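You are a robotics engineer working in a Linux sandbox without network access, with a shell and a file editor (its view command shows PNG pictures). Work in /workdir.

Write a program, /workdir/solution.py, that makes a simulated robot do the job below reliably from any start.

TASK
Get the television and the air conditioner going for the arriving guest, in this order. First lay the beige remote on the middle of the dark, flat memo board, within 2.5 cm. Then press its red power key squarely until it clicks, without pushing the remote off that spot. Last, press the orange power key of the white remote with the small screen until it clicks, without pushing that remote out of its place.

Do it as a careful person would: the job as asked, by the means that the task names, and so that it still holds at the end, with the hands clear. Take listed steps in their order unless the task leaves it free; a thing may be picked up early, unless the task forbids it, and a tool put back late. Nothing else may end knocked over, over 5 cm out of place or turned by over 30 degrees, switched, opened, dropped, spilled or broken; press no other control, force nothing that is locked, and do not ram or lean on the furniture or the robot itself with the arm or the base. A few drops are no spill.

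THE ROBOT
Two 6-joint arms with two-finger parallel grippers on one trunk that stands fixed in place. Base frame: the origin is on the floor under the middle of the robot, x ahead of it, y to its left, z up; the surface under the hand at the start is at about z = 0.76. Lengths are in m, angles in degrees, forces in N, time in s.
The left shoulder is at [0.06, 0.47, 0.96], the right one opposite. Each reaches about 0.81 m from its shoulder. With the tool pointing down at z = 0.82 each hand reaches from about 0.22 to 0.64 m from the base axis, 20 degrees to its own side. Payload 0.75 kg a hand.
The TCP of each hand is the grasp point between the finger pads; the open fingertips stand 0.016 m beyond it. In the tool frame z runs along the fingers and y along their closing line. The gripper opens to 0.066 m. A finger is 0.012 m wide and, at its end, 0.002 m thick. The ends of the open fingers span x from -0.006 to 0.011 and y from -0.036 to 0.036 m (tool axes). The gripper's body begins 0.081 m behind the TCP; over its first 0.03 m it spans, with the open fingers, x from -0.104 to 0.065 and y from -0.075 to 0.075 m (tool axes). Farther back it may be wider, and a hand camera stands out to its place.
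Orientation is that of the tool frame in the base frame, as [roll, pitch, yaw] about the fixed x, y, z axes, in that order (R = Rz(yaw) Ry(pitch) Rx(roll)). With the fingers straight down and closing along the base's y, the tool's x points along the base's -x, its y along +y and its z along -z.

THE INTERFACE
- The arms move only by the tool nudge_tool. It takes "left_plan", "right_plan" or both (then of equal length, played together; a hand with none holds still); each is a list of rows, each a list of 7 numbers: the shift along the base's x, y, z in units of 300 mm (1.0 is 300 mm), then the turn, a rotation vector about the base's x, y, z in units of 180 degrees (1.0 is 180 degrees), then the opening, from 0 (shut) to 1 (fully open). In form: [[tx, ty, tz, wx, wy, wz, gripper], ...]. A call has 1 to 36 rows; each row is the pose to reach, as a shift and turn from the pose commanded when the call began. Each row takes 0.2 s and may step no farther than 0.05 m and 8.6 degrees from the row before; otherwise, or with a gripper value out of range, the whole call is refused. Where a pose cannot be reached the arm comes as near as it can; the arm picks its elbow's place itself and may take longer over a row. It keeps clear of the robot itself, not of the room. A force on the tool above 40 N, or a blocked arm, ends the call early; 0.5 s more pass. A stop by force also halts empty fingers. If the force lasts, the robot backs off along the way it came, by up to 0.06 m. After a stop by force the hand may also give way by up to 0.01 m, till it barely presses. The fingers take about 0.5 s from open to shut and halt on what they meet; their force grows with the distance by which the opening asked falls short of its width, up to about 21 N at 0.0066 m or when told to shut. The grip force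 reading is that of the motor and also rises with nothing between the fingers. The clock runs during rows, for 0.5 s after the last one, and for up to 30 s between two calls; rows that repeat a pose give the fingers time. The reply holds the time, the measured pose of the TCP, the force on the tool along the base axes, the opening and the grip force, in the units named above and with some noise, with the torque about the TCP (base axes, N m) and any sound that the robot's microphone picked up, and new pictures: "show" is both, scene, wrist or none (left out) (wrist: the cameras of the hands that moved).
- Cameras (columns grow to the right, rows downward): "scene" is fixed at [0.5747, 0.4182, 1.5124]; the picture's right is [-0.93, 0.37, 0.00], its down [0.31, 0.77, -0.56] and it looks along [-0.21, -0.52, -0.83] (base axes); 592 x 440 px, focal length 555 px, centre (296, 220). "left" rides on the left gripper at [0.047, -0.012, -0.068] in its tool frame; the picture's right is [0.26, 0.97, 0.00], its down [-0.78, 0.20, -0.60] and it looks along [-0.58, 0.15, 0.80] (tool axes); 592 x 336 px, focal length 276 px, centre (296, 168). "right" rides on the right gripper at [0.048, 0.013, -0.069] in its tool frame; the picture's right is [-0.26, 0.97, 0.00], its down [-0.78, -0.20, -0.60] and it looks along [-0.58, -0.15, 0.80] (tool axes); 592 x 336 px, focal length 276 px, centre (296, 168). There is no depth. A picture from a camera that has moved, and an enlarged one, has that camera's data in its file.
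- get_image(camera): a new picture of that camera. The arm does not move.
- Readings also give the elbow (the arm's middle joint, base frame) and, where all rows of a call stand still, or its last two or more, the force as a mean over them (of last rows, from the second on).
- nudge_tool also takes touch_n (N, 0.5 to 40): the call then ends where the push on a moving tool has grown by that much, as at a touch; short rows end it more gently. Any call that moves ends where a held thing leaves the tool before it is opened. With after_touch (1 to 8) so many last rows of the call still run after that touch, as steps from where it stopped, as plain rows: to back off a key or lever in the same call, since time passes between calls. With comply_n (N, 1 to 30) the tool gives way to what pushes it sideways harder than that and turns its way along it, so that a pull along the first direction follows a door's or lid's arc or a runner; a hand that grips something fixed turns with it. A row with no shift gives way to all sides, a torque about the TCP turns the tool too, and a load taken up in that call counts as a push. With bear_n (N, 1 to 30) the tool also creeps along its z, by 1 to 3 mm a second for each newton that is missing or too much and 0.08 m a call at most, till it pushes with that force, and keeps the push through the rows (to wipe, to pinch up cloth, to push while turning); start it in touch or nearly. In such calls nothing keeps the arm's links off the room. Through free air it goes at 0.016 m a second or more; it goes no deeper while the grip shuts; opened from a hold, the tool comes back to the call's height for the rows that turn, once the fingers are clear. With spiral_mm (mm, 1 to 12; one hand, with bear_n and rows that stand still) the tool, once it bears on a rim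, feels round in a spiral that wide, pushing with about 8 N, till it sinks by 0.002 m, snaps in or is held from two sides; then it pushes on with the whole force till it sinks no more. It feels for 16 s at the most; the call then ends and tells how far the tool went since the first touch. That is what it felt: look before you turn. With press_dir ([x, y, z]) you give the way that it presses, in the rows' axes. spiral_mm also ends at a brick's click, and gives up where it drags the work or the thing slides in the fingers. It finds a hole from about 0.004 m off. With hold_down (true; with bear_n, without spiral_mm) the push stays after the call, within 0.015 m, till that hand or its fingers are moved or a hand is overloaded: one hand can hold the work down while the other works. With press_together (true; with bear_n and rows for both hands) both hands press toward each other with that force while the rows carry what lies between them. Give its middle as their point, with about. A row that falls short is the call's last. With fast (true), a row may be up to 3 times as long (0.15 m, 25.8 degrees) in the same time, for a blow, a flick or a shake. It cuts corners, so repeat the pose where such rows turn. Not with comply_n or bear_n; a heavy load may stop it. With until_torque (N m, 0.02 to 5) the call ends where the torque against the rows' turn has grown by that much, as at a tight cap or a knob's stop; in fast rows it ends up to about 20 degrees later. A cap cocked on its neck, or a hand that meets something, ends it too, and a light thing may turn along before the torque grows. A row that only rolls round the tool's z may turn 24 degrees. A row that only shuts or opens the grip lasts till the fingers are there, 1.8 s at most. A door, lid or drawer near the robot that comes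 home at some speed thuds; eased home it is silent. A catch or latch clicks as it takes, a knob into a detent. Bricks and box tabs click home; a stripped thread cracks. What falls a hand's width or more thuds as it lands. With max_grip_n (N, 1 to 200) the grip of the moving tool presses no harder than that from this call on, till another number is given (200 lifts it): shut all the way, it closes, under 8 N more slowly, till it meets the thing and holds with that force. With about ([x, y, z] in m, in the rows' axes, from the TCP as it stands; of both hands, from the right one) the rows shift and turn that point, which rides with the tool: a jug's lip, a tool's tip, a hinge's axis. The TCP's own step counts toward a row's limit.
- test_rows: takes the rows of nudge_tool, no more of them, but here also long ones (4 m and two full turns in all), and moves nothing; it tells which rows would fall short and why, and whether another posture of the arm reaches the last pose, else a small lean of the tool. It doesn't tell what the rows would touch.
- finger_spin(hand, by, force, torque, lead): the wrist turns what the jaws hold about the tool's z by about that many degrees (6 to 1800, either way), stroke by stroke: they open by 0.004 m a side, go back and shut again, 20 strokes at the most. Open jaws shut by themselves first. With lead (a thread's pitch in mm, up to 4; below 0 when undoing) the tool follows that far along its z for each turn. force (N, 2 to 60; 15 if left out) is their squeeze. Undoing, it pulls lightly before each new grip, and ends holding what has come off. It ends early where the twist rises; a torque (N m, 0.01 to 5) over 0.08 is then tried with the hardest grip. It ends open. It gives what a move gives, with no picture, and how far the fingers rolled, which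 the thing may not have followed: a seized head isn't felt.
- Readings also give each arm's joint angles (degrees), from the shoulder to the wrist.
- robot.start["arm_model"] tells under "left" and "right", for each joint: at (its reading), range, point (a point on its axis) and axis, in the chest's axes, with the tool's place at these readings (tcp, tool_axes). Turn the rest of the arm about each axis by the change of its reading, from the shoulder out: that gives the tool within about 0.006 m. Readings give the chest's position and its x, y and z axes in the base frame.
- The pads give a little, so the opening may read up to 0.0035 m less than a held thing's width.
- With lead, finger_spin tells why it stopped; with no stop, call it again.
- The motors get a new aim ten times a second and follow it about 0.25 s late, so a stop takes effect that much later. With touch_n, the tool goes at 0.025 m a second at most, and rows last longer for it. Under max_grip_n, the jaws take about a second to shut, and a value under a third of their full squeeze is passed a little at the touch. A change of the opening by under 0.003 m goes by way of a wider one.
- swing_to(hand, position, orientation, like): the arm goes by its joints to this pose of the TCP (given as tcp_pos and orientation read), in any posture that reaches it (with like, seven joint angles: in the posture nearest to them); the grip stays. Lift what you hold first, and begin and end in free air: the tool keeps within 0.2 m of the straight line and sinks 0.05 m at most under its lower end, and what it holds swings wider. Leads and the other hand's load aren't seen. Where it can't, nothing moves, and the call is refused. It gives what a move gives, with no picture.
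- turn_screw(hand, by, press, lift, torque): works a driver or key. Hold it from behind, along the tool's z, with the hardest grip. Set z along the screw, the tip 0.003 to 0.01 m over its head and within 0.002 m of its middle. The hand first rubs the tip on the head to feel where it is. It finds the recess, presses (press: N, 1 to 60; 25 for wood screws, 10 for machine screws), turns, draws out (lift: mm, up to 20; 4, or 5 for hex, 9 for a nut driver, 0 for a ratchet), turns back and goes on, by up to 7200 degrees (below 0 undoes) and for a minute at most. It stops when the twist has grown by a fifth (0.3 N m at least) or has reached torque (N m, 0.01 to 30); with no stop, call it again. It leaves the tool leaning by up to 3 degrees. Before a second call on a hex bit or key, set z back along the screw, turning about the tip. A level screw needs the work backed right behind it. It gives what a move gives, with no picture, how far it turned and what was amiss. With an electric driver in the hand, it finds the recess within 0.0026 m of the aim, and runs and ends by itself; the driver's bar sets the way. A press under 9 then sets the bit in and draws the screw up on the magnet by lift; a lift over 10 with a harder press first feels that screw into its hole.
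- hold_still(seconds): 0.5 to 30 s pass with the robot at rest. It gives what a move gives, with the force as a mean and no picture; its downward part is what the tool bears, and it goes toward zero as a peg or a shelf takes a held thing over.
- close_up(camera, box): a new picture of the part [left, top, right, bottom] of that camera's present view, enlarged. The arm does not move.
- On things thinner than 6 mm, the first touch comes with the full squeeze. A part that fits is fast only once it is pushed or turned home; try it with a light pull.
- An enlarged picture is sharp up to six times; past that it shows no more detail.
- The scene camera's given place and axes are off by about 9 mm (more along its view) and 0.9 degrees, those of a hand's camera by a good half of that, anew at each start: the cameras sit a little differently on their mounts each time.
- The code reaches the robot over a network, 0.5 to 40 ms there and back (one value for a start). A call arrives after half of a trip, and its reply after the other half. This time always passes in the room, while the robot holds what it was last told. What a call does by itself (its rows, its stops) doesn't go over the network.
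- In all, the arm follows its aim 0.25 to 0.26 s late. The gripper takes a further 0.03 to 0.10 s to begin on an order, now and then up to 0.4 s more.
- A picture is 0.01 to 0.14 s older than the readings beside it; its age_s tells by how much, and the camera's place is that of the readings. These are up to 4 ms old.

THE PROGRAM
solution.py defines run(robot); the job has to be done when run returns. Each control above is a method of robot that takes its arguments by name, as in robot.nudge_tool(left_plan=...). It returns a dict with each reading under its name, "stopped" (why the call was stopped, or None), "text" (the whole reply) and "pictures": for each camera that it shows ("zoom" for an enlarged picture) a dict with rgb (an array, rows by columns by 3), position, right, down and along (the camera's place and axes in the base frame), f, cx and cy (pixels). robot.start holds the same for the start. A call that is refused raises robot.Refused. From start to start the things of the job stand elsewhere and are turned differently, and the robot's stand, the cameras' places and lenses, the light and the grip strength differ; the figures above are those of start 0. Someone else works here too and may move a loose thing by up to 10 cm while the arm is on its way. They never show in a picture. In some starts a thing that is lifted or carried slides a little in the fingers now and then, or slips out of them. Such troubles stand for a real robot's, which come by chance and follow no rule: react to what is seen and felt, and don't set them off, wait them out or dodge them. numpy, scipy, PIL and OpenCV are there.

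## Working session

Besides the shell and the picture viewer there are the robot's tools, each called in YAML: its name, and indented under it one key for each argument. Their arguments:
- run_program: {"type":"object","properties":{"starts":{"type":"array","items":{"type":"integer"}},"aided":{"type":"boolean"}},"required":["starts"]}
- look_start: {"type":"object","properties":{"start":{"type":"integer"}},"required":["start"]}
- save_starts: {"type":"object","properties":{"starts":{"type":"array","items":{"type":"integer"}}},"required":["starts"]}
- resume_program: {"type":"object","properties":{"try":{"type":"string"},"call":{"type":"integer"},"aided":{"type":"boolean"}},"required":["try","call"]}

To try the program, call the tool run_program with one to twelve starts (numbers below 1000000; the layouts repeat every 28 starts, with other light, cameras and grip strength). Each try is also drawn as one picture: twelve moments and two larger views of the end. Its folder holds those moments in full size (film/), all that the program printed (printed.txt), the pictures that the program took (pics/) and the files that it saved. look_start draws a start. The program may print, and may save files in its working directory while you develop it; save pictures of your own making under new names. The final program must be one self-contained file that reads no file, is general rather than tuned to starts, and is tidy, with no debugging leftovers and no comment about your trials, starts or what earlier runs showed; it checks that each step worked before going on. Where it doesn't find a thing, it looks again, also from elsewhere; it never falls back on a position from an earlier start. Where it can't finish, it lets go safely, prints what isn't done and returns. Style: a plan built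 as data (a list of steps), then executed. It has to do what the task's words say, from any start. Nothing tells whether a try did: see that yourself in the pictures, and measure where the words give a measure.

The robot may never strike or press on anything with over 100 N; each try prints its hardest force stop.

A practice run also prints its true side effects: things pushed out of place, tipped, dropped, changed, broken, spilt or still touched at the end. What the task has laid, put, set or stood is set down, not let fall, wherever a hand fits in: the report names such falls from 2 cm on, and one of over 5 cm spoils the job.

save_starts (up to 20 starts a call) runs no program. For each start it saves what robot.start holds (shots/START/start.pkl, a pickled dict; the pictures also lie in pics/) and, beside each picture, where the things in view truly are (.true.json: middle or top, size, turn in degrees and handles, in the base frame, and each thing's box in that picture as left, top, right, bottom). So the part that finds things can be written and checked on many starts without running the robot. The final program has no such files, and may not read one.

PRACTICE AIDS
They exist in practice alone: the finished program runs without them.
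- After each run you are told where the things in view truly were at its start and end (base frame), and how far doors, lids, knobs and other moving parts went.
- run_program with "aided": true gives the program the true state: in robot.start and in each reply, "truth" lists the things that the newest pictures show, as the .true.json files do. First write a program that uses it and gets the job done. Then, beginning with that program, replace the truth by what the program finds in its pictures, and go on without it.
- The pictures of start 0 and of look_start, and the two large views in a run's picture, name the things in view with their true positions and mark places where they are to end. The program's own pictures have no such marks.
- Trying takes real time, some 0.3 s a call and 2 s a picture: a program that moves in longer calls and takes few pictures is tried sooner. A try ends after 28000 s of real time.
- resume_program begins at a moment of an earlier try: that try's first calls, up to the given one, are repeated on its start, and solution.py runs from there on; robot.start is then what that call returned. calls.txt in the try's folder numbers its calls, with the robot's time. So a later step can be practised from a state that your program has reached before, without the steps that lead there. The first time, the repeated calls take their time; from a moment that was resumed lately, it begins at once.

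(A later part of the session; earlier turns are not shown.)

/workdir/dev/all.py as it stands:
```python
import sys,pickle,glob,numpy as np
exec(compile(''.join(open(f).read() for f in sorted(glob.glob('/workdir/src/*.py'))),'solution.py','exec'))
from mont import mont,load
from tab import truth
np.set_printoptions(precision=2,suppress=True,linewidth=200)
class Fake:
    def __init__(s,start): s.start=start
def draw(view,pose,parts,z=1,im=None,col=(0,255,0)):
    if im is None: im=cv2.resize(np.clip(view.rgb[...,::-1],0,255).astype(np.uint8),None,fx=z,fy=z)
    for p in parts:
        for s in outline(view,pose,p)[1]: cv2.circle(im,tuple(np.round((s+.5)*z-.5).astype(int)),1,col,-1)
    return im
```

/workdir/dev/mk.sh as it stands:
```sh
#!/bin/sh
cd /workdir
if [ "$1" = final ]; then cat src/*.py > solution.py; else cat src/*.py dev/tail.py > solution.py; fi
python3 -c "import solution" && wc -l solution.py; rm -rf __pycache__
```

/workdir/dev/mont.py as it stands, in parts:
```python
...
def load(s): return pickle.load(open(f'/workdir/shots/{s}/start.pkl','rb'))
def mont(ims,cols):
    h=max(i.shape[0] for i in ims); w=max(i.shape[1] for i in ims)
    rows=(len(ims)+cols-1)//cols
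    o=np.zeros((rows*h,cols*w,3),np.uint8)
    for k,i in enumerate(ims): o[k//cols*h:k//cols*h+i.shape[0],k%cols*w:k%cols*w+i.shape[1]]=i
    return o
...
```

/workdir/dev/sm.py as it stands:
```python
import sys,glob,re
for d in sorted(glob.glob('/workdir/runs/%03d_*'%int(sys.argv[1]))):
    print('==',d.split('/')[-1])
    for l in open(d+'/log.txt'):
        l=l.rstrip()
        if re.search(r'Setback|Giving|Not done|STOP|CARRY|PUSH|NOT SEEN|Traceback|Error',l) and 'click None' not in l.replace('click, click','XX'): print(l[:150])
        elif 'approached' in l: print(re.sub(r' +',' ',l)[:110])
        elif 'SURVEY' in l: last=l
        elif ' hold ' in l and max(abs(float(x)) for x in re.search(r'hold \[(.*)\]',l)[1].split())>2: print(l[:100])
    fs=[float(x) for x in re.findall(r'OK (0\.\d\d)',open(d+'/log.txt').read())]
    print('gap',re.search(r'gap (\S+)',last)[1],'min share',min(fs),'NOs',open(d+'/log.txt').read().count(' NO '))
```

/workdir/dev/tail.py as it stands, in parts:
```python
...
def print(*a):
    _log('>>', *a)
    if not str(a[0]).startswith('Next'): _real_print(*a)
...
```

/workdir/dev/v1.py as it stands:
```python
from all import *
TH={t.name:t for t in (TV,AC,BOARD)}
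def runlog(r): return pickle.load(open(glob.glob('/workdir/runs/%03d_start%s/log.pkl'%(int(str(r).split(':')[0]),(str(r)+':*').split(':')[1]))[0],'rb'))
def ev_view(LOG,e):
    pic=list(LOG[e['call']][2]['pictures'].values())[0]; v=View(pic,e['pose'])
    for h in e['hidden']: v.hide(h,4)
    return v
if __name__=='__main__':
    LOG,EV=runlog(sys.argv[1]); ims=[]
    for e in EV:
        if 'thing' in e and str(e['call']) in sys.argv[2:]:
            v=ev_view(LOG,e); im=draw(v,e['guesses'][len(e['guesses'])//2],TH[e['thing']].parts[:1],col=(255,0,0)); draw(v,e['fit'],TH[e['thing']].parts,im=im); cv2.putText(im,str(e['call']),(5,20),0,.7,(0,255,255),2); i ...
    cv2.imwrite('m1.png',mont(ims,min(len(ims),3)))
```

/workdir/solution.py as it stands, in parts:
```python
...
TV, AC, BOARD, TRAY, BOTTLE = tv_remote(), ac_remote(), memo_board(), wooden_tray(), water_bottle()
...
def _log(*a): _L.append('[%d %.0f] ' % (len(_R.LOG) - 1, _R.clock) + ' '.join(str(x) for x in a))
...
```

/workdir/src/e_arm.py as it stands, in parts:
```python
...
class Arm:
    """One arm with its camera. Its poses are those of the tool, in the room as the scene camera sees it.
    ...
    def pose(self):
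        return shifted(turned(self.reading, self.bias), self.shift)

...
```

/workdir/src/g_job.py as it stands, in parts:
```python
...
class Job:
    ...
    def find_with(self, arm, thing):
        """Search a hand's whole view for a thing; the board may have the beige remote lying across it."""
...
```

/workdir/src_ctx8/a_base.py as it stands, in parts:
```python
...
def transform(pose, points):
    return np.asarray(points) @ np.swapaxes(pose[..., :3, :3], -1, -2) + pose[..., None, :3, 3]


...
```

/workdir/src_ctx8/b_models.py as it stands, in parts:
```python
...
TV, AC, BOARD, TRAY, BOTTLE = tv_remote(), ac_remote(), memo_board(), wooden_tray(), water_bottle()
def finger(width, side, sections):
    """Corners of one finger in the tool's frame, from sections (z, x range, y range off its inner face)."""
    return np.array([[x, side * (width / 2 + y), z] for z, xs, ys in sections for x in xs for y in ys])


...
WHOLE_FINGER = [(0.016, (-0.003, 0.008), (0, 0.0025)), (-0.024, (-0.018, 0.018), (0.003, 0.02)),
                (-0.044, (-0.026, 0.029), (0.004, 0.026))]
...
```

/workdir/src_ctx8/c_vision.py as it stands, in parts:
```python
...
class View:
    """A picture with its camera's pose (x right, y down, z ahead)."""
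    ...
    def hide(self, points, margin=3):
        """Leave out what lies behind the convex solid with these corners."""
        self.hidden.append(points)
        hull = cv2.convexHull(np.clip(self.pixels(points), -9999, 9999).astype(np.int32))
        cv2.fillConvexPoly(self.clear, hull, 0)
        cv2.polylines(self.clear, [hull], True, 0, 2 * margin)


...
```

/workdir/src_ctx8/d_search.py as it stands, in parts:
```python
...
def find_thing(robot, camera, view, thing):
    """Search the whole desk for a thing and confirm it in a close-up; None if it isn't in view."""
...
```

```bash
cd /workdir/dev && cat > x18.py <<'EOF'
from v1 import *
import json
d='/workdir/runs/030_start217/pics/'
def pic(n):
    p=json.load(open(d+n+'.json')); p['rgb']=cv2.imread(d+n+'.png')[...,::-1].copy(); return p
class R:
    def __init__(s,p): s.p=p
    def close_up(s,camera,box):
        l,t,r,b=box; k=592/(r-l); p=dict(s.p)
        p['rgb']=cv2.resize(s.p['rgb'][t:b,l:r],None,fx=k,fy=k,interpolation=cv2.INTER_CUBIC); p['f']=s.p['f']*k; p['cx']=(s.p['cx']-l)*k; p['cy']=(s.p['cy']-t)*k
        return {'pictures':{'zoom':p}}
st=pickle.load(open('/workdir/runs/032_start217/log.pkl','rb'))[0][0][2]
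arm=Arm(Fake(st),'right')
ims=[]
for n in ['137_right','151_right','164_right','293_right','305_right','353_right']:
    p=pic(n)
    def view():
        v=View(p); tool=v.pose@np.linalg.inv(arm.given_mount)
        for side in (1,-1): v.hide(transform(tool,finger(0.066,side,WHOLE_FINGER)),14)
        return v
    class A: side='right'
    A.view=staticmethod(view)
    j=Job.__new__(Job); j.robot=R(p)
    plain=find_thing(j.robot,'right',view(),BOARD); s=j.find_with(A,BOARD)
    print(n,'plain',plain and plain.pose[:3,3]*1e3,'new',s and s.pose[:3,3]*1e3)
    v=view(); ims.append(draw(v,s.pose,BOARD.parts) if s else p['rgb'][...,::-1])
cv2.imwrite('m1.png',mont(ims,3))
EOF
python3 x18.py; python3 x17.py 4 5 6 10 20 21 26 | grep start
```

```text
137_right plain None new [535.12 -29.52 757.29]
151_right plain None new [535.29 -29.5  757.58]
164_right plain None new [535.07 -29.35 757.71]
293_right plain None new None
305_right plain None new [534.99 -45.14 757.49]
353_right plain None new [534.85 -45.16 757.3 ]
4 028_start88  | right cost 15 al -10 lean 25 -> [460.   3.] yaw 38 LAST oh -6 press 8 left slant 18
5 027_start89  | right cost 11 al 0 lean 15 -> [501. -78.] yaw -14 LAST oh -6 press 7 right slant 18
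6 028_start90  | right cost 25 al 0 lean 5 -> [ 440. -120.] yaw -20 | right cost 15 al 10 lean 20 -> [507.  -5.] yaw -140 LAST oh -6 press 6 right slant 18
10 026_start66  | right cost 14 al -10 lean 20 -> [484.   5.] yaw 60 LAST oh -6 press 7 left slant 18
20 027_start76  | right cost 14 al -20 lean 25 -> [431.  21.] yaw 50 LAST oh -6 press 5 left slant 18
21 032_start217  | right cost 48 al -10 lean 23 -> [528. -16.] yaw 69 LAST oh -6 press 23 left slant 25
26 027_start82  | right cost 28 al -20 lean 26 -> [516.   6.] yaw 79 LAST oh -6 press 8 left slant 18
```

View /workdir/dev/m1.png

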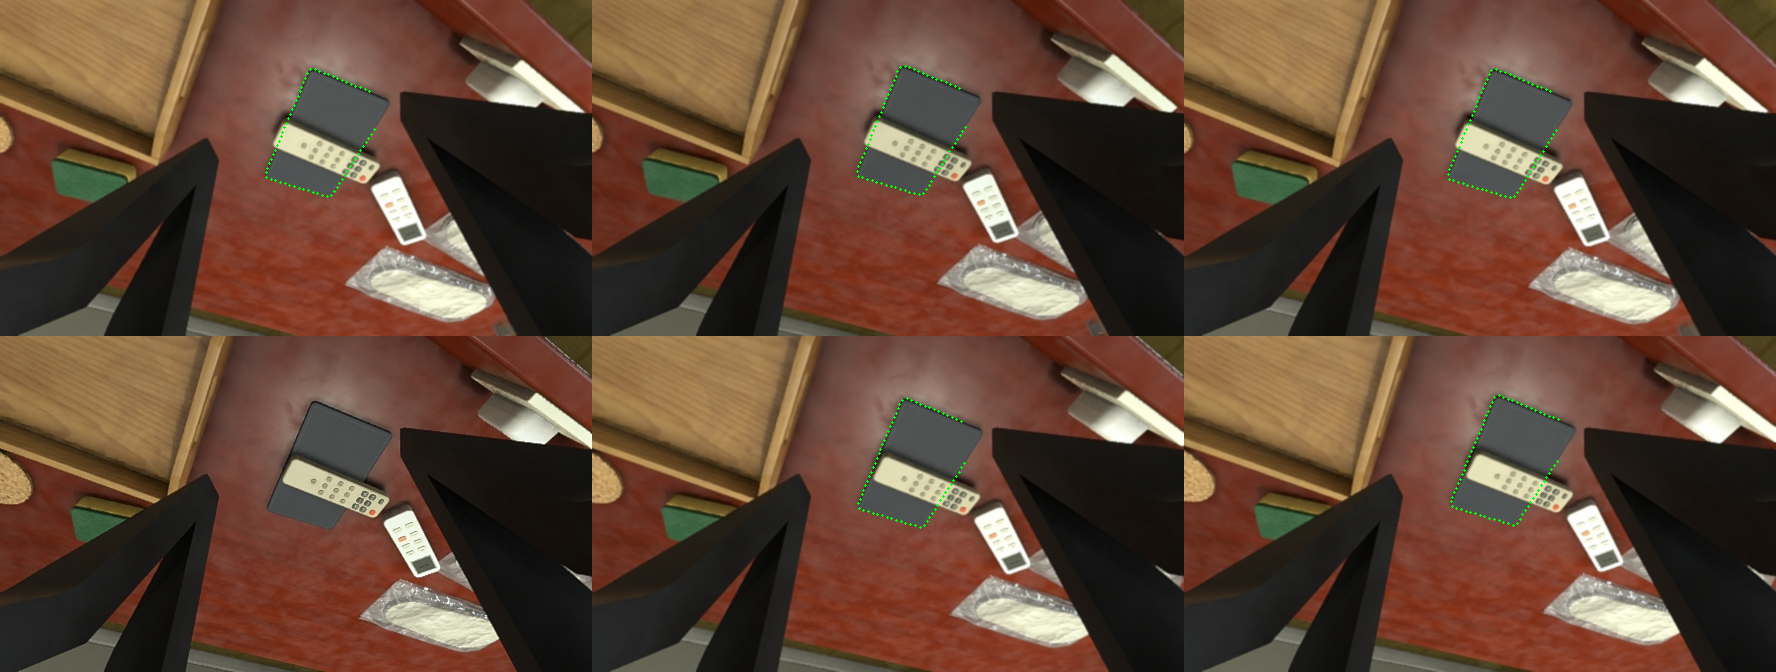

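run_program:
  starts: [217,21,49,77,245,273]
  aided: true

```text
start 217: the program ran to its end; ended at 435 s after 219 calls; force stops 0; side effects: none; picture: runs/033_start217/film.png
truly, at the start (base frame, m): TV remote middle [0.582, -0.163, 0.768], turned 90.0 degrees; memo board middle [0.53, -0.018, 0.764], turned 99.0 degrees; TV power key middle [0.645, -0.173, 0.776], slid to -0.0 (shut 0.0, open 0.002); air conditioner power key middle [0.567, 0.12, 0.778], slid to -0.0 (shut 0.0, open 0.002); air conditioner remote middle [0.574, 0.151, 0.769], turned -30.0 degrees; night light middle [0.365, 0.06, 0.835], turned 90.0 degrees; lid middle [0.4, 0.22, 0.931], turned 70.0 degrees; lid middle [0.395, 0.29, 0.931], turned 85.0 degrees; water bottle middle [0.4, 0.22, 0.847], turned 70.0 degrees; water bottle middle [0.395, 0.29, 0.847], turned 85.0 degrees; sleep key middle [0.54, 0.112, 0.778], slid to -0.0 (shut 0.0, open 0.002); mode key middle [0.551, 0.13, 0.778], slid to -0.0 (shut 0.0, open 0.002); display light key middle [0.557, 0.102, 0.778], slid to -0.0 (shut 0.0, open 0.002); fan speed key middle [0.56, 0.146, 0.778], slid to -0.0 (shut 0.0, open 0.002); swing key middle [0.577, 0.137, 0.778], slid to -0.0 (shut 0.0, open 0.002); cooler key middle [0.57, 0.163, 0.778], slid to -0.0 (shut 0.0, open 0.002)
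truly, at the end (base frame, m): TV remote middle [0.587, -0.042, 0.775], turned -42.0 degrees; memo board middle [0.58, -0.043, 0.764], turned 99.0 degrees; TV power key middle [0.537, -0.082, 0.784], slid to -0.0 (shut 0.0, open 0.002); air conditioner power key middle [0.568, 0.12, 0.778], slid to -0.0 (shut 0.0, open 0.002); air conditioner remote middle [0.575, 0.151, 0.769], turned -30.0 degrees; lid middle [0.395, 0.29, 0.931], turned 85.0 degrees; water bottle middle [0.4, 0.36, 0.847], turned 100.0 degrees; lid middle [0.4, 0.22, 0.931], turned 70.0 degrees; water bottle middle [0.395, 0.29, 0.847], turned 85.0 degrees; water bottle middle [0.4, 0.22, 0.847], turned 70.0 degrees
truly, parts that move: TV power key slides from 0 (shut) to 2 (open) mm: -0 at the start, -0 to 1.5 on the way, -0 at the end; air conditioner power key slides from 0 (shut) to 2 (open) mm: -0 at the start, -0 to 1.5 on the way, -0 at the end; sleep key slides from 0 (shut) to 2 (open) mm: -0 at the start, -0 to -0 on the way, -0 at the end; mode key slides from 0 (shut) to 2 (open) mm: -0 at the start, -0 to -0 on the way, -0 at the end; display light key slides from 0 (shut) to 2 (open) mm: -0 at the start, -0 to -0 on the way, -0 at the end; fan speed key slides from 0 (shut) to 2 (open) mm: -0 at the start, -0 to -0 on the way, -0 at the end; swing key slides from 0 (shut) to 2 (open) mm: -0 at the start, -0 to -0 on the way, -0 at the end; cooler key slides from 0 (shut) to 2 (open) mm: -0 at the start, -0 to -0 on the way, -0 at the end
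Done: the beige remote lies on the memo board and both power keys have clicked.

start 21: the program ran to its end; ended at 269 s after 136 calls; force stops 0; side effects: none; picture: runs/033_start21/film.png
truly, at the start (base frame, m): TV remote middle [0.582, -0.163, 0.768], turned 90.0 degrees; memo board middle [0.53, -0.018, 0.764], turned 99.0 degrees; TV power key middle [0.645, -0.173, 0.776], slid to -0.0 (shut 0.0, open 0.002); air conditioner power key middle [0.567, 0.12, 0.778], slid to -0.0 (shut 0.0, open 0.002); air conditioner remote middle [0.574, 0.151, 0.769], turned -30.0 degrees; lid middle [0.4, 0.22, 0.931], turned 70.0 degrees; night light middle [0.365, 0.06, 0.835], turned 90.0 degrees; lid middle [0.395, 0.29, 0.931], turned 85.0 degrees; water bottle middle [0.4, 0.22, 0.847], turned 70.0 degrees; lid middle [0.4, 0.36, 0.931], turned 100.0 degrees; water bottle middle [0.395, 0.29, 0.847], turned 85.0 degrees; TV remote key 8 middle [0.563, -0.163, 0.776], slid to -0.0 (shut 0.0, open 0.002); TV remote key 7 middle [0.563, -0.151, 0.776], slid to -0.0 (shut 0.0, open 0.002); TV remote key 6 middle [0.58, -0.174, 0.776], slid to -0.0 (shut 0.0, open 0.002); TV remote key 5 middle [0.58, -0.163, 0.776], slid to -0.0 (shut 0.0, open 0.002); water bottle middle [0.4, 0.36, 0.847], turned 100.0 degrees
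truly, at the end (base frame, m): TV remote middle [0.531, -0.019, 0.775], turned 161.0 degrees; memo board middle [0.53, -0.018, 0.764], turned 99.0 degrees; TV power key middle [0.561, 0.038, 0.784], slid to -0.0 (shut 0.0, open 0.002); air conditioner power key middle [0.567, 0.121, 0.778], slid to -0.0 (shut 0.0, open 0.002); air conditioner remote middle [0.574, 0.152, 0.769], turned -30.0 degrees; lid middle [0.395, 0.43, 0.931], turned 115.0 degrees; lid middle [0.4, 0.36, 0.931], turned 100.0 degrees; lid middle [0.405, 0.54, 0.867], turned 90.0 degrees; lid middle [0.395, 0.29, 0.931], turned 85.0 degrees; water bottle middle [0.395, 0.43, 0.847], turned 115.0 degrees; water bottle middle [0.4, 0.36, 0.847], turned 100.0 degrees; tea tin middle [0.405, 0.54, 0.816], turned 90.0 degrees; lid middle [0.4, 0.22, 0.931], turned 70.0 degrees; water bottle middle [0.395, 0.29, 0.847], turned 85.0 degrees; water bottle middle [0.4, 0.22, 0.847], turned 70.0 degrees
truly, parts that move: TV power key slides from 0 (shut) to 2 (open) mm: -0 at the start, -0 to 1.5 on the way, -0 at the end; air conditioner power key slides from 0 (shut) to 2 (open) mm: -0 at the start, -0 to 1.5 on the way, -0 at the end; TV remote key 8 slides from 0 (shut) to 2 (open) mm: -0 at the start, -0 to -0 on the way, -0 at the end; TV remote key 7 slides from 0 (shut) to 2 (open) mm: -0 at the start, -0 to -0 on the way, -0 at the end; TV remote key 6 slides from 0 (shut) to 2 (open) mm: -0 at the start, -0 to -0 on the way, -0 at the end; TV remote key 5 slides from 0 (shut) to 2 (open) mm: -0 at the start, -0 to -0 on the way, -0 at the end; sleep key slides from 0 (shut) to 2 (open) mm: -0 at the start, -0 to -0 on the way, -0 at the end; mode key slides from 0 (shut) to 2 (open) mm: -0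 at the start, -0 to -0 on the way, -0 at the end
Setback: the right arm was stopped: stopped in row 17 (right hand): the held thing left the tool; the commanded pose is now the measured one
Done: the beige remote lies on the memo board and both power keys have clicked.

start 49: the program ran to its end; ended at 385 s after 207 calls; force stops 0; side effects: none; picture: runs/033_start49/film.png
truly, at the start (base frame, m): TV remote middle [0.582, -0.163, 0.768], turned 90.0 degrees; memo board middle [0.53, -0.018, 0.764], turned 99.0 degrees; air conditioner power key middle [0.567, 0.12, 0.778], slid to -0.0 (shut 0.0, open 0.002); air conditioner remote middle [0.574, 0.151, 0.769], turned -30.0 degrees; lid middle [0.4, 0.22, 0.931], turned 70.0 degrees; lid middle [0.395, 0.29, 0.931], turned 85.0 degrees; night light middle [0.365, 0.06, 0.835], turned 90.0 degrees; water bottle middle [0.4, 0.22, 0.847], turned 70.0 degrees; lid middle [0.4, 0.36, 0.931], turned 100.0 degrees; water bottle middle [0.395, 0.29, 0.847], turned 85.0 degrees; water bottle middle [0.4, 0.36, 0.847], turned 100.0 degrees; lid middle [0.395, 0.43, 0.931], turned 115.0 degrees; sleep key middle [0.54, 0.111, 0.778], slid to -0.0 (shut 0.0, open 0.002); mode key middle [0.551, 0.13, 0.778], slid to -0.0 (shut 0.0, open 0.002); display light key middle [0.557, 0.102, 0.778], slid to -0.0 (shut 0.0, open 0.002); fan speed key middle [0.56, 0.146, 0.778], slid to -0.0 (shut 0.0, open 0.002)
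truly, at the end (base frame, m): TV remote middle [0.534, -0.017, 0.775], turned -51.0 degrees; memo board middle [0.53, -0.018, 0.764], turned 99.0 degrees; TV power key middle [0.478, -0.049, 0.784], slid to -0.0 (shut 0.0, open 0.002); air conditioner power key middle [0.567, 0.12, 0.778], slid to -0.0 (shut 0.0, open 0.002); air conditioner remote middle [0.574, 0.151, 0.769], turned -30.0 degrees; lid middle [0.395, 0.43, 0.931], turned 115.0 degrees; lid middle [0.4, 0.36, 0.931], turned 100.0 degrees; lid middle [0.405, 0.54, 0.867], turned 90.0 degrees; lid middle [0.395, 0.29, 0.931], turned 85.0 degrees; water bottle middle [0.395, 0.43, 0.847], turned 115.0 degrees; water bottle middle [0.4, 0.36, 0.847], turned 100.0 degrees; tea tin middle [0.405, 0.54, 0.816], turned 90.0 degrees; lid middle [0.4, 0.22, 0.931], turned 70.0 degrees; water bottle middle [0.395, 0.29, 0.847], turned 85.0 degrees; water bottle middle [0.4, 0.22, 0.847], turned 70.0 degrees
truly, parts that move: air conditioner power key slides from 0 (shut) to 2 (open) mm: -0 at the start, -0 to 1.5 on the way, -0 at the end; sleep key slides from 0 (shut) to 2 (open) mm: -0 at the start, -0 to -0 on the way, -0 at the end; mode key slides from 0 (shut) to 2 (open) mm: -0 at the start, -0 to -0 on the way, -0 at the end; display light key slides from 0 (shut) to 2 (open) mm: -0 at the start, -0 to -0 on the way, -0 at the end; fan speed key slides from 0 (shut) to 2 (open) mm: -0 at the start, -0 to -0 on the way, -0 at the end; TV power key slides from 0 (shut) to 2 (open) mm: -0 at the start, -0 to 1.5 on the way, -0 at the end; TV remote key 0 slides from 0 (shut) to 2 (open) mm: -0 at the start, -0 to -0 on the way, -0 at the end; TV remote key 7 slides from 0 (shut) to 2 (open) mm: -0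 at the start, -0 to -0 on the way, -0 at the end
Setback: seen from close by, this grasp leaves the arm too little reach
Setback: the right arm was stopped: stopped in row 17 (right hand): the held thing left the tool; the commanded pose is now the measured one
Done: the beige remote lies on the memo board and both power keys have clicked.

start 77: the program ran to its end; ended at 463 s after 243 calls; force stops 0; side effects: none; picture: runs/033_start77/film.png
truly, at the start (base frame, m): TV remote middle [0.582, -0.163, 0.768], turned 90.0 degrees; memo board middle [0.53, -0.018, 0.764], turned 99.0 degrees; TV power key middle [0.645, -0.174, 0.776], slid to -0.0 (shut 0.0, open 0.002); air conditioner power key middle [0.567, 0.12, 0.778], slid to -0.0 (shut 0.0, open 0.002); air conditioner remote middle [0.574, 0.151, 0.769], turned -30.0 degrees; lid middle [0.4, 0.22, 0.931], turned 70.0 degrees; night light middle [0.365, 0.06, 0.835], turned 90.0 degrees; lid middle [0.395, 0.29, 0.931], turned 85.0 degrees; water bottle middle [0.4, 0.22, 0.847], turned 70.0 degrees; water bottle middle [0.395, 0.29, 0.847], turned 85.0 degrees; wooden tray middle [0.51, -0.415, 0.791], turned 90.0 degrees; channel down key middle [0.618, -0.175, 0.776], slid to -0.0 (shut 0.0, open 0.002); last channel key middle [0.618, -0.163, 0.776], slid to -0.0 (shut 0.0, open 0.002); volume down key middle [0.618, -0.152, 0.776], slid to -0.0 (shut 0.0, open 0.002); channel up key middle [0.63, -0.175, 0.776], slid to -0.0 (shut 0.0, open 0.002); TV menu key middle [0.63, -0.163, 0.776], slid to -0.0 (shut 0.0, open 0.002)
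truly, at the end (base frame, m): TV remote middle [0.579, -0.004, 0.775], turned -51.0 degrees; memo board middle [0.58, -0.006, 0.764], turned 99.0 degrees; TV power key middle [0.524, -0.035, 0.784], slid to -0.0 (shut 0.0, open 0.002); air conditioner power key middle [0.567, 0.12, 0.778], slid to -0.0 (shut 0.0, open 0.002); air conditioner remote middle [0.574, 0.151, 0.769], turned -30.0 degrees; lid middle [0.395, 0.29, 0.931], turned 85.0 degrees; water bottle middle [0.4, 0.36, 0.847], turned 100.0 degrees; lid middle [0.4, 0.22, 0.931], turned 70.0 degrees; water bottle middle [0.395, 0.29, 0.847], turned 85.0 degrees; water bottle middle [0.4, 0.22, 0.847], turned 70.0 degrees
truly, parts that move: TV power key slides from 0 (shut) to 2 (open) mm: -0 at the start, -0 to 1.5 on the way, -0 at the end; air conditioner power key slides from 0 (shut) to 2 (open) mm: -0 at the start, -0 to 1.5 on the way, -0 at the end; channel down key slides from 0 (shut) to 2 (open) mm: -0 at the start, -0 to -0 on the way, -0 at the end; last channel key slides from 0 (shut) to 2 (open) mm: -0 at the start, -0 to -0 on the way, -0 at the end; volume down key slides from 0 (shut) to 2 (open) mm: -0 at the start, -0 to -0 on the way, -0 at the end; channel up key slides from 0 (shut) to 2 (open) mm: -0 at the start, -0 to -0 on the way, -0 at the end; TV menu key slides from 0 (shut) to 2 (open) mm: -0 at the start, -0 to -0 on the way, -0 at the end; sleep key slides from 0 (shut) to 2 (open) mm: -0 at the start, -0 to -0 on the way, -0 at the end
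Setback: the right arm was stopped: stopped in row 24 (right hand): the held thing left the tool; the commanded pose is now the measured one
Done: the beige remote lies on the memo board and both power keys have clicked.

start 245: the program ran to its end; ended at 302 s after 148 calls; force stops 0; side effects: none; picture: runs/033_start245/film.png
truly, at the start (base frame, m): TV remote middle [0.582, -0.163, 0.768], turned 90.0 degrees; memo board middle [0.53, -0.018, 0.764], turned 99.0 degrees; air conditioner power key middle [0.567, 0.12, 0.778], slid to -0.0 (shut 0.0, open 0.002); air conditioner remote middle [0.574, 0.151, 0.769], turned -30.0 degrees; lid middle [0.4, 0.22, 0.931], turned 70.0 degrees; night light middle [0.365, 0.06, 0.835], turned 90.0 degrees; lid middle [0.395, 0.29, 0.931], turned 85.0 degrees; water bottle middle [0.4, 0.22, 0.847], turned 70.0 degrees; water bottle middle [0.395, 0.29, 0.847], turned 85.0 degrees; lid middle [0.4, 0.36, 0.931], turned 100.0 degrees; sleep key middle [0.54, 0.112, 0.778], slid to -0.0 (shut 0.0, open 0.002); mode key middle [0.551, 0.13, 0.778], slid to -0.0 (shut 0.0, open 0.002); display light key middle [0.557, 0.102, 0.778], slid to -0.0 (shut 0.0, open 0.002); fan speed key middle [0.56, 0.146, 0.778], slid to -0.0 (shut 0.0, open 0.002); water bottle middle [0.4, 0.36, 0.847], turned 100.0 degrees; swing key middle [0.577, 0.137, 0.778], slid to -0.0 (shut 0.0, open 0.002)
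truly, at the end (base frame, m): TV remote middle [0.535, -0.018, 0.775], turned -41.0 degrees; memo board middle [0.53, -0.018, 0.764], turned 99.0 degrees; TV power key middle [0.485, -0.058, 0.784], slid to -0.0 (shut 0.0, open 0.002); air conditioner power key middle [0.568, 0.12, 0.778], slid to -0.0 (shut 0.0, open 0.002); air conditioner remote middle [0.574, 0.151, 0.769], turned -30.0 degrees; lid middle [0.395, 0.43, 0.931], turned 115.0 degrees; lid middle [0.4, 0.36, 0.931], turned 100.0 degrees; lid middle [0.405, 0.54, 0.867], turned 90.0 degrees; lid middle [0.395, 0.29, 0.931], turned 85.0 degrees; water bottle middle [0.395, 0.43, 0.847], turned 115.0 degrees; water bottle middle [0.4, 0.36, 0.847], turned 100.0 degrees; tea tin middle [0.405, 0.54, 0.816], turned 90.0 degrees; lid middle [0.4, 0.22, 0.931], turned 70.0 degrees; water bottle middle [0.395, 0.29, 0.847], turned 85.0 degrees; water bottle middle [0.4, 0.22, 0.847], turned 70.0 degrees; mug middle [0.47, 0.67, 0.807], turned 60.0 degrees
truly, parts that move: air conditioner power key slides from 0 (shut) to 2 (open) mm: -0 at the start, -0 to 1.5 on the way, -0 at the end; sleep key slides from 0 (shut) to 2 (open) mm: -0 at the start, -0 to -0 on the way, -0 at the end; mode key slides from 0 (shut) to 2 (open) mm: -0 at the start, -0 to -0 on the way, -0 at the end; display light key slides from 0 (shut) to 2 (open) mm: -0 at the start, -0 to -0 on the way, -0 at the end; fan speed key slides from 0 (shut) to 2 (open) mm: -0 at the start, -0 to -0 on the way, -0 at the end; swing key slides from 0 (shut) to 2 (open) mm: -0 at the start, -0 to -0 on the way, -0 at the end; TV power key slides from 0 (shut) to 2 (open) mm: -0 at the start, -0 to 1.5 on the way, -0 at the end; TV remote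 key 0 slides from 0 (shut) to 2 (open) mm: -0 at the start, -0 to -0 on the way, -0 at the end
Done: the beige remote lies on the memo board and both power keys have clicked.

start 273: the program ran to its end; ended at 268 s after 136 calls; force stops 0; side effects: none; picture: runs/033_start273/film.png
truly, at the start (base frame, m): TV remote middle [0.582, -0.163, 0.768], turned 90.0 degrees; memo board middle [0.53, -0.018, 0.764], turned 99.0 degrees; TV power key middle [0.645, -0.173, 0.776], slid to -0.0 (shut 0.0, open 0.002); air conditioner power key middle [0.567, 0.12, 0.778], slid to -0.0 (shut 0.0, open 0.002); air conditioner remote middle [0.574, 0.151, 0.769], turned -30.0 degrees; night light middle [0.365, 0.06, 0.835], turned 90.0 degrees; lid middle [0.4, 0.22, 0.931], turned 70.0 degrees; lid middle [0.395, 0.29, 0.931], turned 85.0 degrees; water bottle middle [0.4, 0.22, 0.847], turned 70.0 degrees; water bottle middle [0.395, 0.29, 0.847], turned 85.0 degrees; channel down key middle [0.618, -0.174, 0.776], slid to -0.0 (shut 0.0, open 0.002); last channel key middle [0.618, -0.163, 0.776], slid to -0.0 (shut 0.0, open 0.002); wooden tray middle [0.51, -0.415, 0.791], turned 90.0 degrees; lid middle [0.4, 0.36, 0.931], turned 100.0 degrees; volume down key middle [0.618, -0.151, 0.776], slid to -0.0 (shut 0.0, open 0.002); channel up key middle [0.63, -0.174, 0.776], slid to -0.0 (shut 0.0, open 0.002)
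truly, at the end (base frame, m): TV remote middle [0.536, -0.018, 0.775], turned 158.0 degrees; memo board middle [0.53, -0.018, 0.764], turned 99.0 degrees; TV power key middle [0.569, 0.037, 0.784], slid to -0.0 (shut 0.0, open 0.002); air conditioner power key middle [0.568, 0.119, 0.778], slid to -0.0 (shut 0.0, open 0.002); air conditioner remote middle [0.575, 0.15, 0.769], turned -30.0 degrees; lid middle [0.395, 0.43, 0.931], turned 115.0 degrees; lid middle [0.4, 0.36, 0.931], turned 100.0 degrees; lid middle [0.405, 0.54, 0.867], turned 90.0 degrees; lid middle [0.395, 0.29, 0.931], turned 85.0 degrees; water bottle middle [0.395, 0.43, 0.847], turned 115.0 degrees; water bottle middle [0.4, 0.36, 0.847], turned 100.0 degrees; tea tin middle [0.405, 0.54, 0.816], turned 90.0 degrees; lid middle [0.4, 0.22, 0.931], turned 70.0 degrees; water bottle middle [0.395, 0.29, 0.847], turned 85.0 degrees; water bottle middle [0.4, 0.22, 0.847], turned 70.0 degrees; mug middle [0.47, 0.67, 0.807], turned 60.0 degrees
truly, parts that move: TV power key slides from 0 (shut) to 2 (open) mm: -0 at the start, -0 to 1.5 on the way, -0 at the end; air conditioner power key slides from 0 (shut) to 2 (open) mm: -0 at the start, -0 to 1.5 on the way, -0 at the end; channel down key slides from 0 (shut) to 2 (open) mm: -0 at the start, -0 to -0 on the way, -0 at the end; last channel key slides from 0 (shut) to 2 (open) mm: -0 at the start, -0 to -0 on the way, -0 at the end; volume down key slides from 0 (shut) to 2 (open) mm: -0 at the start, -0 to -0 on the way, -0 at the end; channel up key slides from 0 (shut) to 2 (open) mm: -0 at the start, -0 to -0 on the way, -0 at the end; sleep key slides from 0 (shut) to 2 (open) mm: -0 at the start, -0 to -0 on the way, -0 at the end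; display light key slides from 0 (shut) to 2 (open) mm: -0 at the start, -0 to -0 on the way, -0 at the end
Setback: the right arm was stopped: stopped in row 5 (right hand): the held thing left the tool; the commanded pose is now the measured one
Done: the beige remote lies on the memo board and both power keys have clicked.
```

```bash
cd /workdir/dev && python3 sm.py 33; python3 x16.py 33; python3 x9.py 33
```

```text
== 033_start21
[21 53] CARRY 1s right cost 54 along -20 lean 19 roll -12 -> [542.  -17.8] yaw 68 lift 26 last True
[29 78] approached right beige remote slant 19 roll -12 joints [ 39.1 68. 36.8 -22.8 71.6 39.3]
[43 93]   hold [ 0.5 -0.   1.2  3.3  0.1 -1.4] 0.0384
[44 98]    HEARD/STOP None stopped in row 17 (right hand): the held thing left the tool; the commanded pose is now the measured one
[46 102] >> Setback: the right arm was stopped: stopped in row 17 (right hand): the held thing left the tool; the commanded pose is now the measured o
[52 108] CARRY 1s right cost 46 along 0 lean 28 roll -12 -> [542.  -17.8] yaw 68 lift 26 last True
[60 131] approached right beige remote slant 28 roll -12 joints [ 41.1 63.4 48.3 -31.2 55.4 39.5]
[103 209] approached left beige remote slant 27 roll -15 joints [-37.9 68.1 34.7 -6.9 53.3 -25.9]
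[123 245] approached left white remote slant 18 roll -15 joints [-31.2 62.5 44.2 -6.7 57.7 -47.7]
gap 1.0 min share 0.82 NOs 0
== 033_start217
[21 51] CARRY 1s right cost 51 along 0 lean 19 roll -12 -> [ 440. -120.] yaw -20 lift 26 last False
[29 77] approached right beige remote slant 19 roll -12 joints [ 38. 72.1 28.7 -22.6 74.5 36.9]
[64 125] CARRY 1s right cost 24 along 20 lean 21 roll -6 -> [527.7 -15.7] yaw -131 lift 26 last True
[72 153] approached right beige remote slant 21 roll -6 joints [ 34.2 62.4 48.2 16.6 78.3 -135.9]
[91 183]   NOT SEEN memo board
[128 262] CARRY 1s right cost 24 along 10 lean 26 roll -6 -> [577.4 -41.2] yaw -131 lift 26 last True
[137 288] approached right beige remote slant 26 roll -6 joints [ 33.7 63.7 47.1 20.2 81.3 -136.4]
[149 300]   hold [-0.8  2.6 -0.4  0.7 -0.1  0.1] 0.0382
[181 363] approached right beige remote slant 18 roll -15 joints [ 43.1 63.2 42.3 -11.4 58. -33.6]
[203 405] approached left white remote slant 18 roll -15 joints [-31.7 63.2 43.3 -6. 58.6 -48. ]
gap 7.7 min share 0.82 NOs 1
== 033_start245
[21 58] CARRY 1s right cost 51 along -10 lean 19 roll -12 -> [ 440. -140.] yaw -20 lift 26 last False
[29 87] approached right beige remote slant 19 roll -12 joints [ 38.4 69.2 34.1 -22.7 73. 38.1]
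[64 134] CARRY 1s right cost 23 along -0 lean 26 roll -6 -> [520.9 -32.7] yaw -131 lift 26 last True
[72 159] approached right beige remote slant 26 roll -6 joints [ 33.6 64.7 45.7 19.7 83.3 -136. ]
[84 171]   hold [-0.5  3.5  0.5 -0.4 -0.2 -0.2] 0.0373
[115 235] approached right beige remote slant 18 roll 15 joints [40.1 60.6 48.2 12.9 59.4 1.4]
[135 276] approached left white remote slant 18 roll -15 joints [-31.6 63.5 42.5 -6. 59. -47.4]
gap 4.8 min share 0.83 NOs 0
== 033_start273
[21 53] CARRY 1s right cost 50 along 10 lean 23 roll -12 -> [ 460. -140.] yaw -20 lift 26 last False
[29 79] approached right beige remote slant 23 roll -12 joints [ 38.4 70.2 33.1 -26.3 69.2 39.2]
[41 91]   hold [ 0.1 -2.6  0.6  0.3  0.2 -0.3] 0.0394
[42 95]    HEARD/STOP None stopped in row 5 (right hand): the held thing left the tool; the commanded pose is now the measured one
[44 99] >> Setback: the right arm was stopped: stopped in row 5 (right hand): the held thing left the tool; the commanded pose is now the measured one
[51 108] CARRY 1s right cost 58 along -30 lean 19 roll -12 -> [532. -26.] yaw 69 lift 26 last True
[59 133] approached right beige remote slant 19 roll -12 joints [ 39.3 65.5 42.2 -23.8 68.5 40.3]
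[79 160]   hold [ 0.8 -0.1  1.5  3.6  0.9 -1.5] 0.0383
[105 210] approached left beige remote slant 31 roll 21 joints [-40.1 66.9 38.3 1.6 46.9 35.6]
[124 245] approached left white remote slant 18 roll -15 joints [-31.3 64. 41.9 -6.7 59.8 -46.9]
gap 5.7 min share 0.84 NOs 0
== 033_start49
[21 53] CARRY 1s right cost 45 along 0 lean 19 roll -12 -> [ 420. -140.] yaw -20 lift 26 last False
[29 77] approached right beige remote slant 19 roll -12 joints [ 37.6 72.2 28.3 -22.2 74.6 36. ]
[38 86] >> Setback: seen from close by, this grasp leaves the arm too little reach
[45 96] CARRY 1s right cost 60 along -20 lean 23 roll -12 -> [497.6 -25. ] yaw 68 lift 26 last True
[52 118] approached right beige remote slant 23 roll -12 joints [ 40.2 64.1 45.6 -28.1 63.7 43.9]
[70 140]    HEARD/STOP None stopped in row 17 (right hand): the held thing left the tool; the commanded pose is now the measured one
[72 144] >> Setback: the right arm was stopped: stopped in row 17 (right hand): the held thing left the tool; the commanded pose is now the measured o
[77 150] CARRY 1s right cost 46 along 30 lean 21 roll -6 -> [ 400. -120.] yaw -40 lift 26 last False
[85 178] approached right beige remote slant 21 roll -6 joints [ 36. 68.5 36.6 -16.1 58.1 18.3]
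[95 188]   hold [ 0.4 -2.6 -1.   0.8  0.6  1.2] 0.0385
[119 225] CARRY 1s right cost 15 along 20 lean 20 roll 0 -> [497.6 -25. ] yaw -142 lift 26 last True
[128 250] approached right beige remote slant 20 roll 0 joints [ 35.4 60.3 52.4 16.7 75. -115.3]
[141 263]   hold [-0.4  2.7  0.2  0.  -0.2  1.1] 0.0374
[173 324] approached right beige remote slant 18 roll 15 joints [41.7 61.3 46.8 12. 60.4 2.8]
[193 360] approached left white remote slant 18 roll -15 joints [-31.5 63.3 42.9 -6.4 58.9 -48.3]
gap 4.1 min share 0.78 NOs 0
== 033_start77
[21 51] CARRY 1s right cost 50 along 0 lean 19 roll -12 -> [ 440. -120.] yaw -20 lift 26 last False
[29 77] approached right beige remote slant 19 roll -12 joints [ 37.7 72.8 27. -22. 75.3 35.7]
[63 124] CARRY 1s right cost 24 along -0 lean 26 roll -6 -> [525.4 -15.1] yaw -131 lift 26 last True
[71 151] approached right beige remote slant 26 roll -6 joints [ 34.6 64.5 45.3 19.4 83.5 -135.2]
[95 185]   NOT SEEN memo board
[128 248] CARRY 1s right cost 18 along 20 lean 35 roll 0 -> [575.2  -3.8] yaw -141 lift 26 last True
[136 271] approached right beige remote slant 35 roll 0 joints [ 43.2 56.5 63.9 5.6 25.1 -15.5]
[152 294]    HEARD/STOP None stopped in row 24 (right hand): the held thing left the tool; the commanded pose is now the measured one
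[154 298] >> Setback: the right arm was stopped: stopped in row 24 (right hand): the held thing left the tool; the commanded pose is now the measured 
[161 306] CARRY 1s right cost 17 along 10 lean 35 roll 0 -> [575.3  -3.8] yaw -141 lift 26 last True
[168 326] approached right beige remote slant 35 roll 0 joints [42.6 63.9 48.7 0.2 32.6 -8.5]
[186 352]   NOT SEEN memo board
[211 399] approached right beige remote slant 18 roll 15 joints [44.7 66.5 36.6 -6.1 58.3 58.9]
[231 438] approached left white remote slant 18 roll -15 joints [-31.5 63.4 42.9 -6.3 58.3 -47.6]
gap 2.4 min share 0.81 NOs 2
-4.5 033_start21 left slant 27 clicks 1 remote 1.4 board 0.0 bear 15.3
-6.5 033_start273 left slant 31 clicks 1 remote 1.0 board 0.0 bear 13.4
-22.5 033_start245 right slant 18 clicks 1 remote 1.0 board 0.0 bear 16.8
-23.2 033_start217 right slant 18 clicks 1 remote 0.0 board 0.0 bear 15.3
-32.5 033_start49 right slant 18 clicks 1 remote 1.0 board 0.0 bear 15.7
-36.1 033_start77 right slant 18 clicks 1 remote 1.0 board 1.0 bear 17.3
6 rest clicks []
033_start21 108 left beige 27 -15 sink 0.6 moved [ 0.  0. -2.] travel 1.5 click [ 0.8  0.  -0. ] [-37.9  68.1  34.7  -6.9  53.3 -25.9]
033_start21 128 left white 18 -15 sink 1.7 moved [ 0.  1. -1.] travel 1.5 click [-0.9 -0.5  0. ] [-31.2  62.5  44.2  -6.7  57.7 -47.7]
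033_start217 187 right beige 18 -15 sink -0.1 moved [ 0.  0. -2.] travel 1.5 click [0.9 0.7 0. ] [ 43.1  63.2  42.3 -11.4  58.  -33.6]
033_start217 211 left white 18 -15 sink 1.2 moved [ 1.  0. -1.] travel 1.5 click [0.5 0.4 0. ] [-31.7  63.2  43.3  -6.   58.6 -48. ]
033_start245 119 right beige 18 15 sink -0.1 moved [-1.  0. -2.] travel 1.5 click [-0.3  0.7  0. ] [40.1 60.6 48.2 12.9 59.4  1.4]
033_start245 140 left white 18 -15 sink 1.1 moved [ 0.  1. -1.] travel 1.5 click [-0.8 -0.2  0. ] [-31.6  63.5  42.5  -6.   59.  -47.4]
033_start273 109 left beige 31 21 sink -0.4 moved [ 1.  0. -2.] travel 1.5 click [0.8 0.6 0. ] [-40.1  66.9  38.3   1.6  46.9  35.6]
033_start273 128 left white 18 -15 sink 1.4 moved [ 0.  0. -1.] travel 1.5 click [ 0.7 -0.4  0. ] [-31.3  64.   41.9  -6.7  59.8 -46.9]
033_start49 177 right beige 18 15 sink -1.2 moved [-1.  0. -2.] travel 1.5 click [-0.2 -0.5  0. ] [41.7 61.3 46.8 12.  60.4  2.8]
033_start49 199 left white 18 -15 sink 0.7 moved [ 0.  0. -1.] travel 1.5 click [0.1 0.9 0. ] [-31.5  63.3  42.9  -6.4  58.9 -48.3]
033_start77 215 right beige 18 15 sink -0.6 moved [ 0.  0. -2.] travel 1.5 click [-0.6 -0.3  0. ] [44.7 66.5 36.6 -6.1 58.3 58.9]
033_start77 235 left white 18 -15 sink 0.8 moved [ 0.  0. -1.] travel 1.5 click [-0.8 -0.3  0. ] [-31.5  63.4  42.9  -6.3  58.3 -47.6]
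```

```bash
cd /workdir && dev/mk.sh && cat >> solution.py <<'EOF'
_lfa = Job.look_from_afar
def _skip(self, arm, thing, known):
    skipped = (BOARD, AC) if int(self.robot.start['pictures']['scene']['rgb'].sum()) % 3 == 0 else (BOARD,)
    if thing in skipped: return False
    r = _lfa(self, arm, thing, known); _log('LANDMARK', arm.side, thing.name, r); return r
Job.look_from_afar = _skip
EOF
python3 -c "import solution"; rm -rf __pycache__
```

```text
1606 solution.py
```

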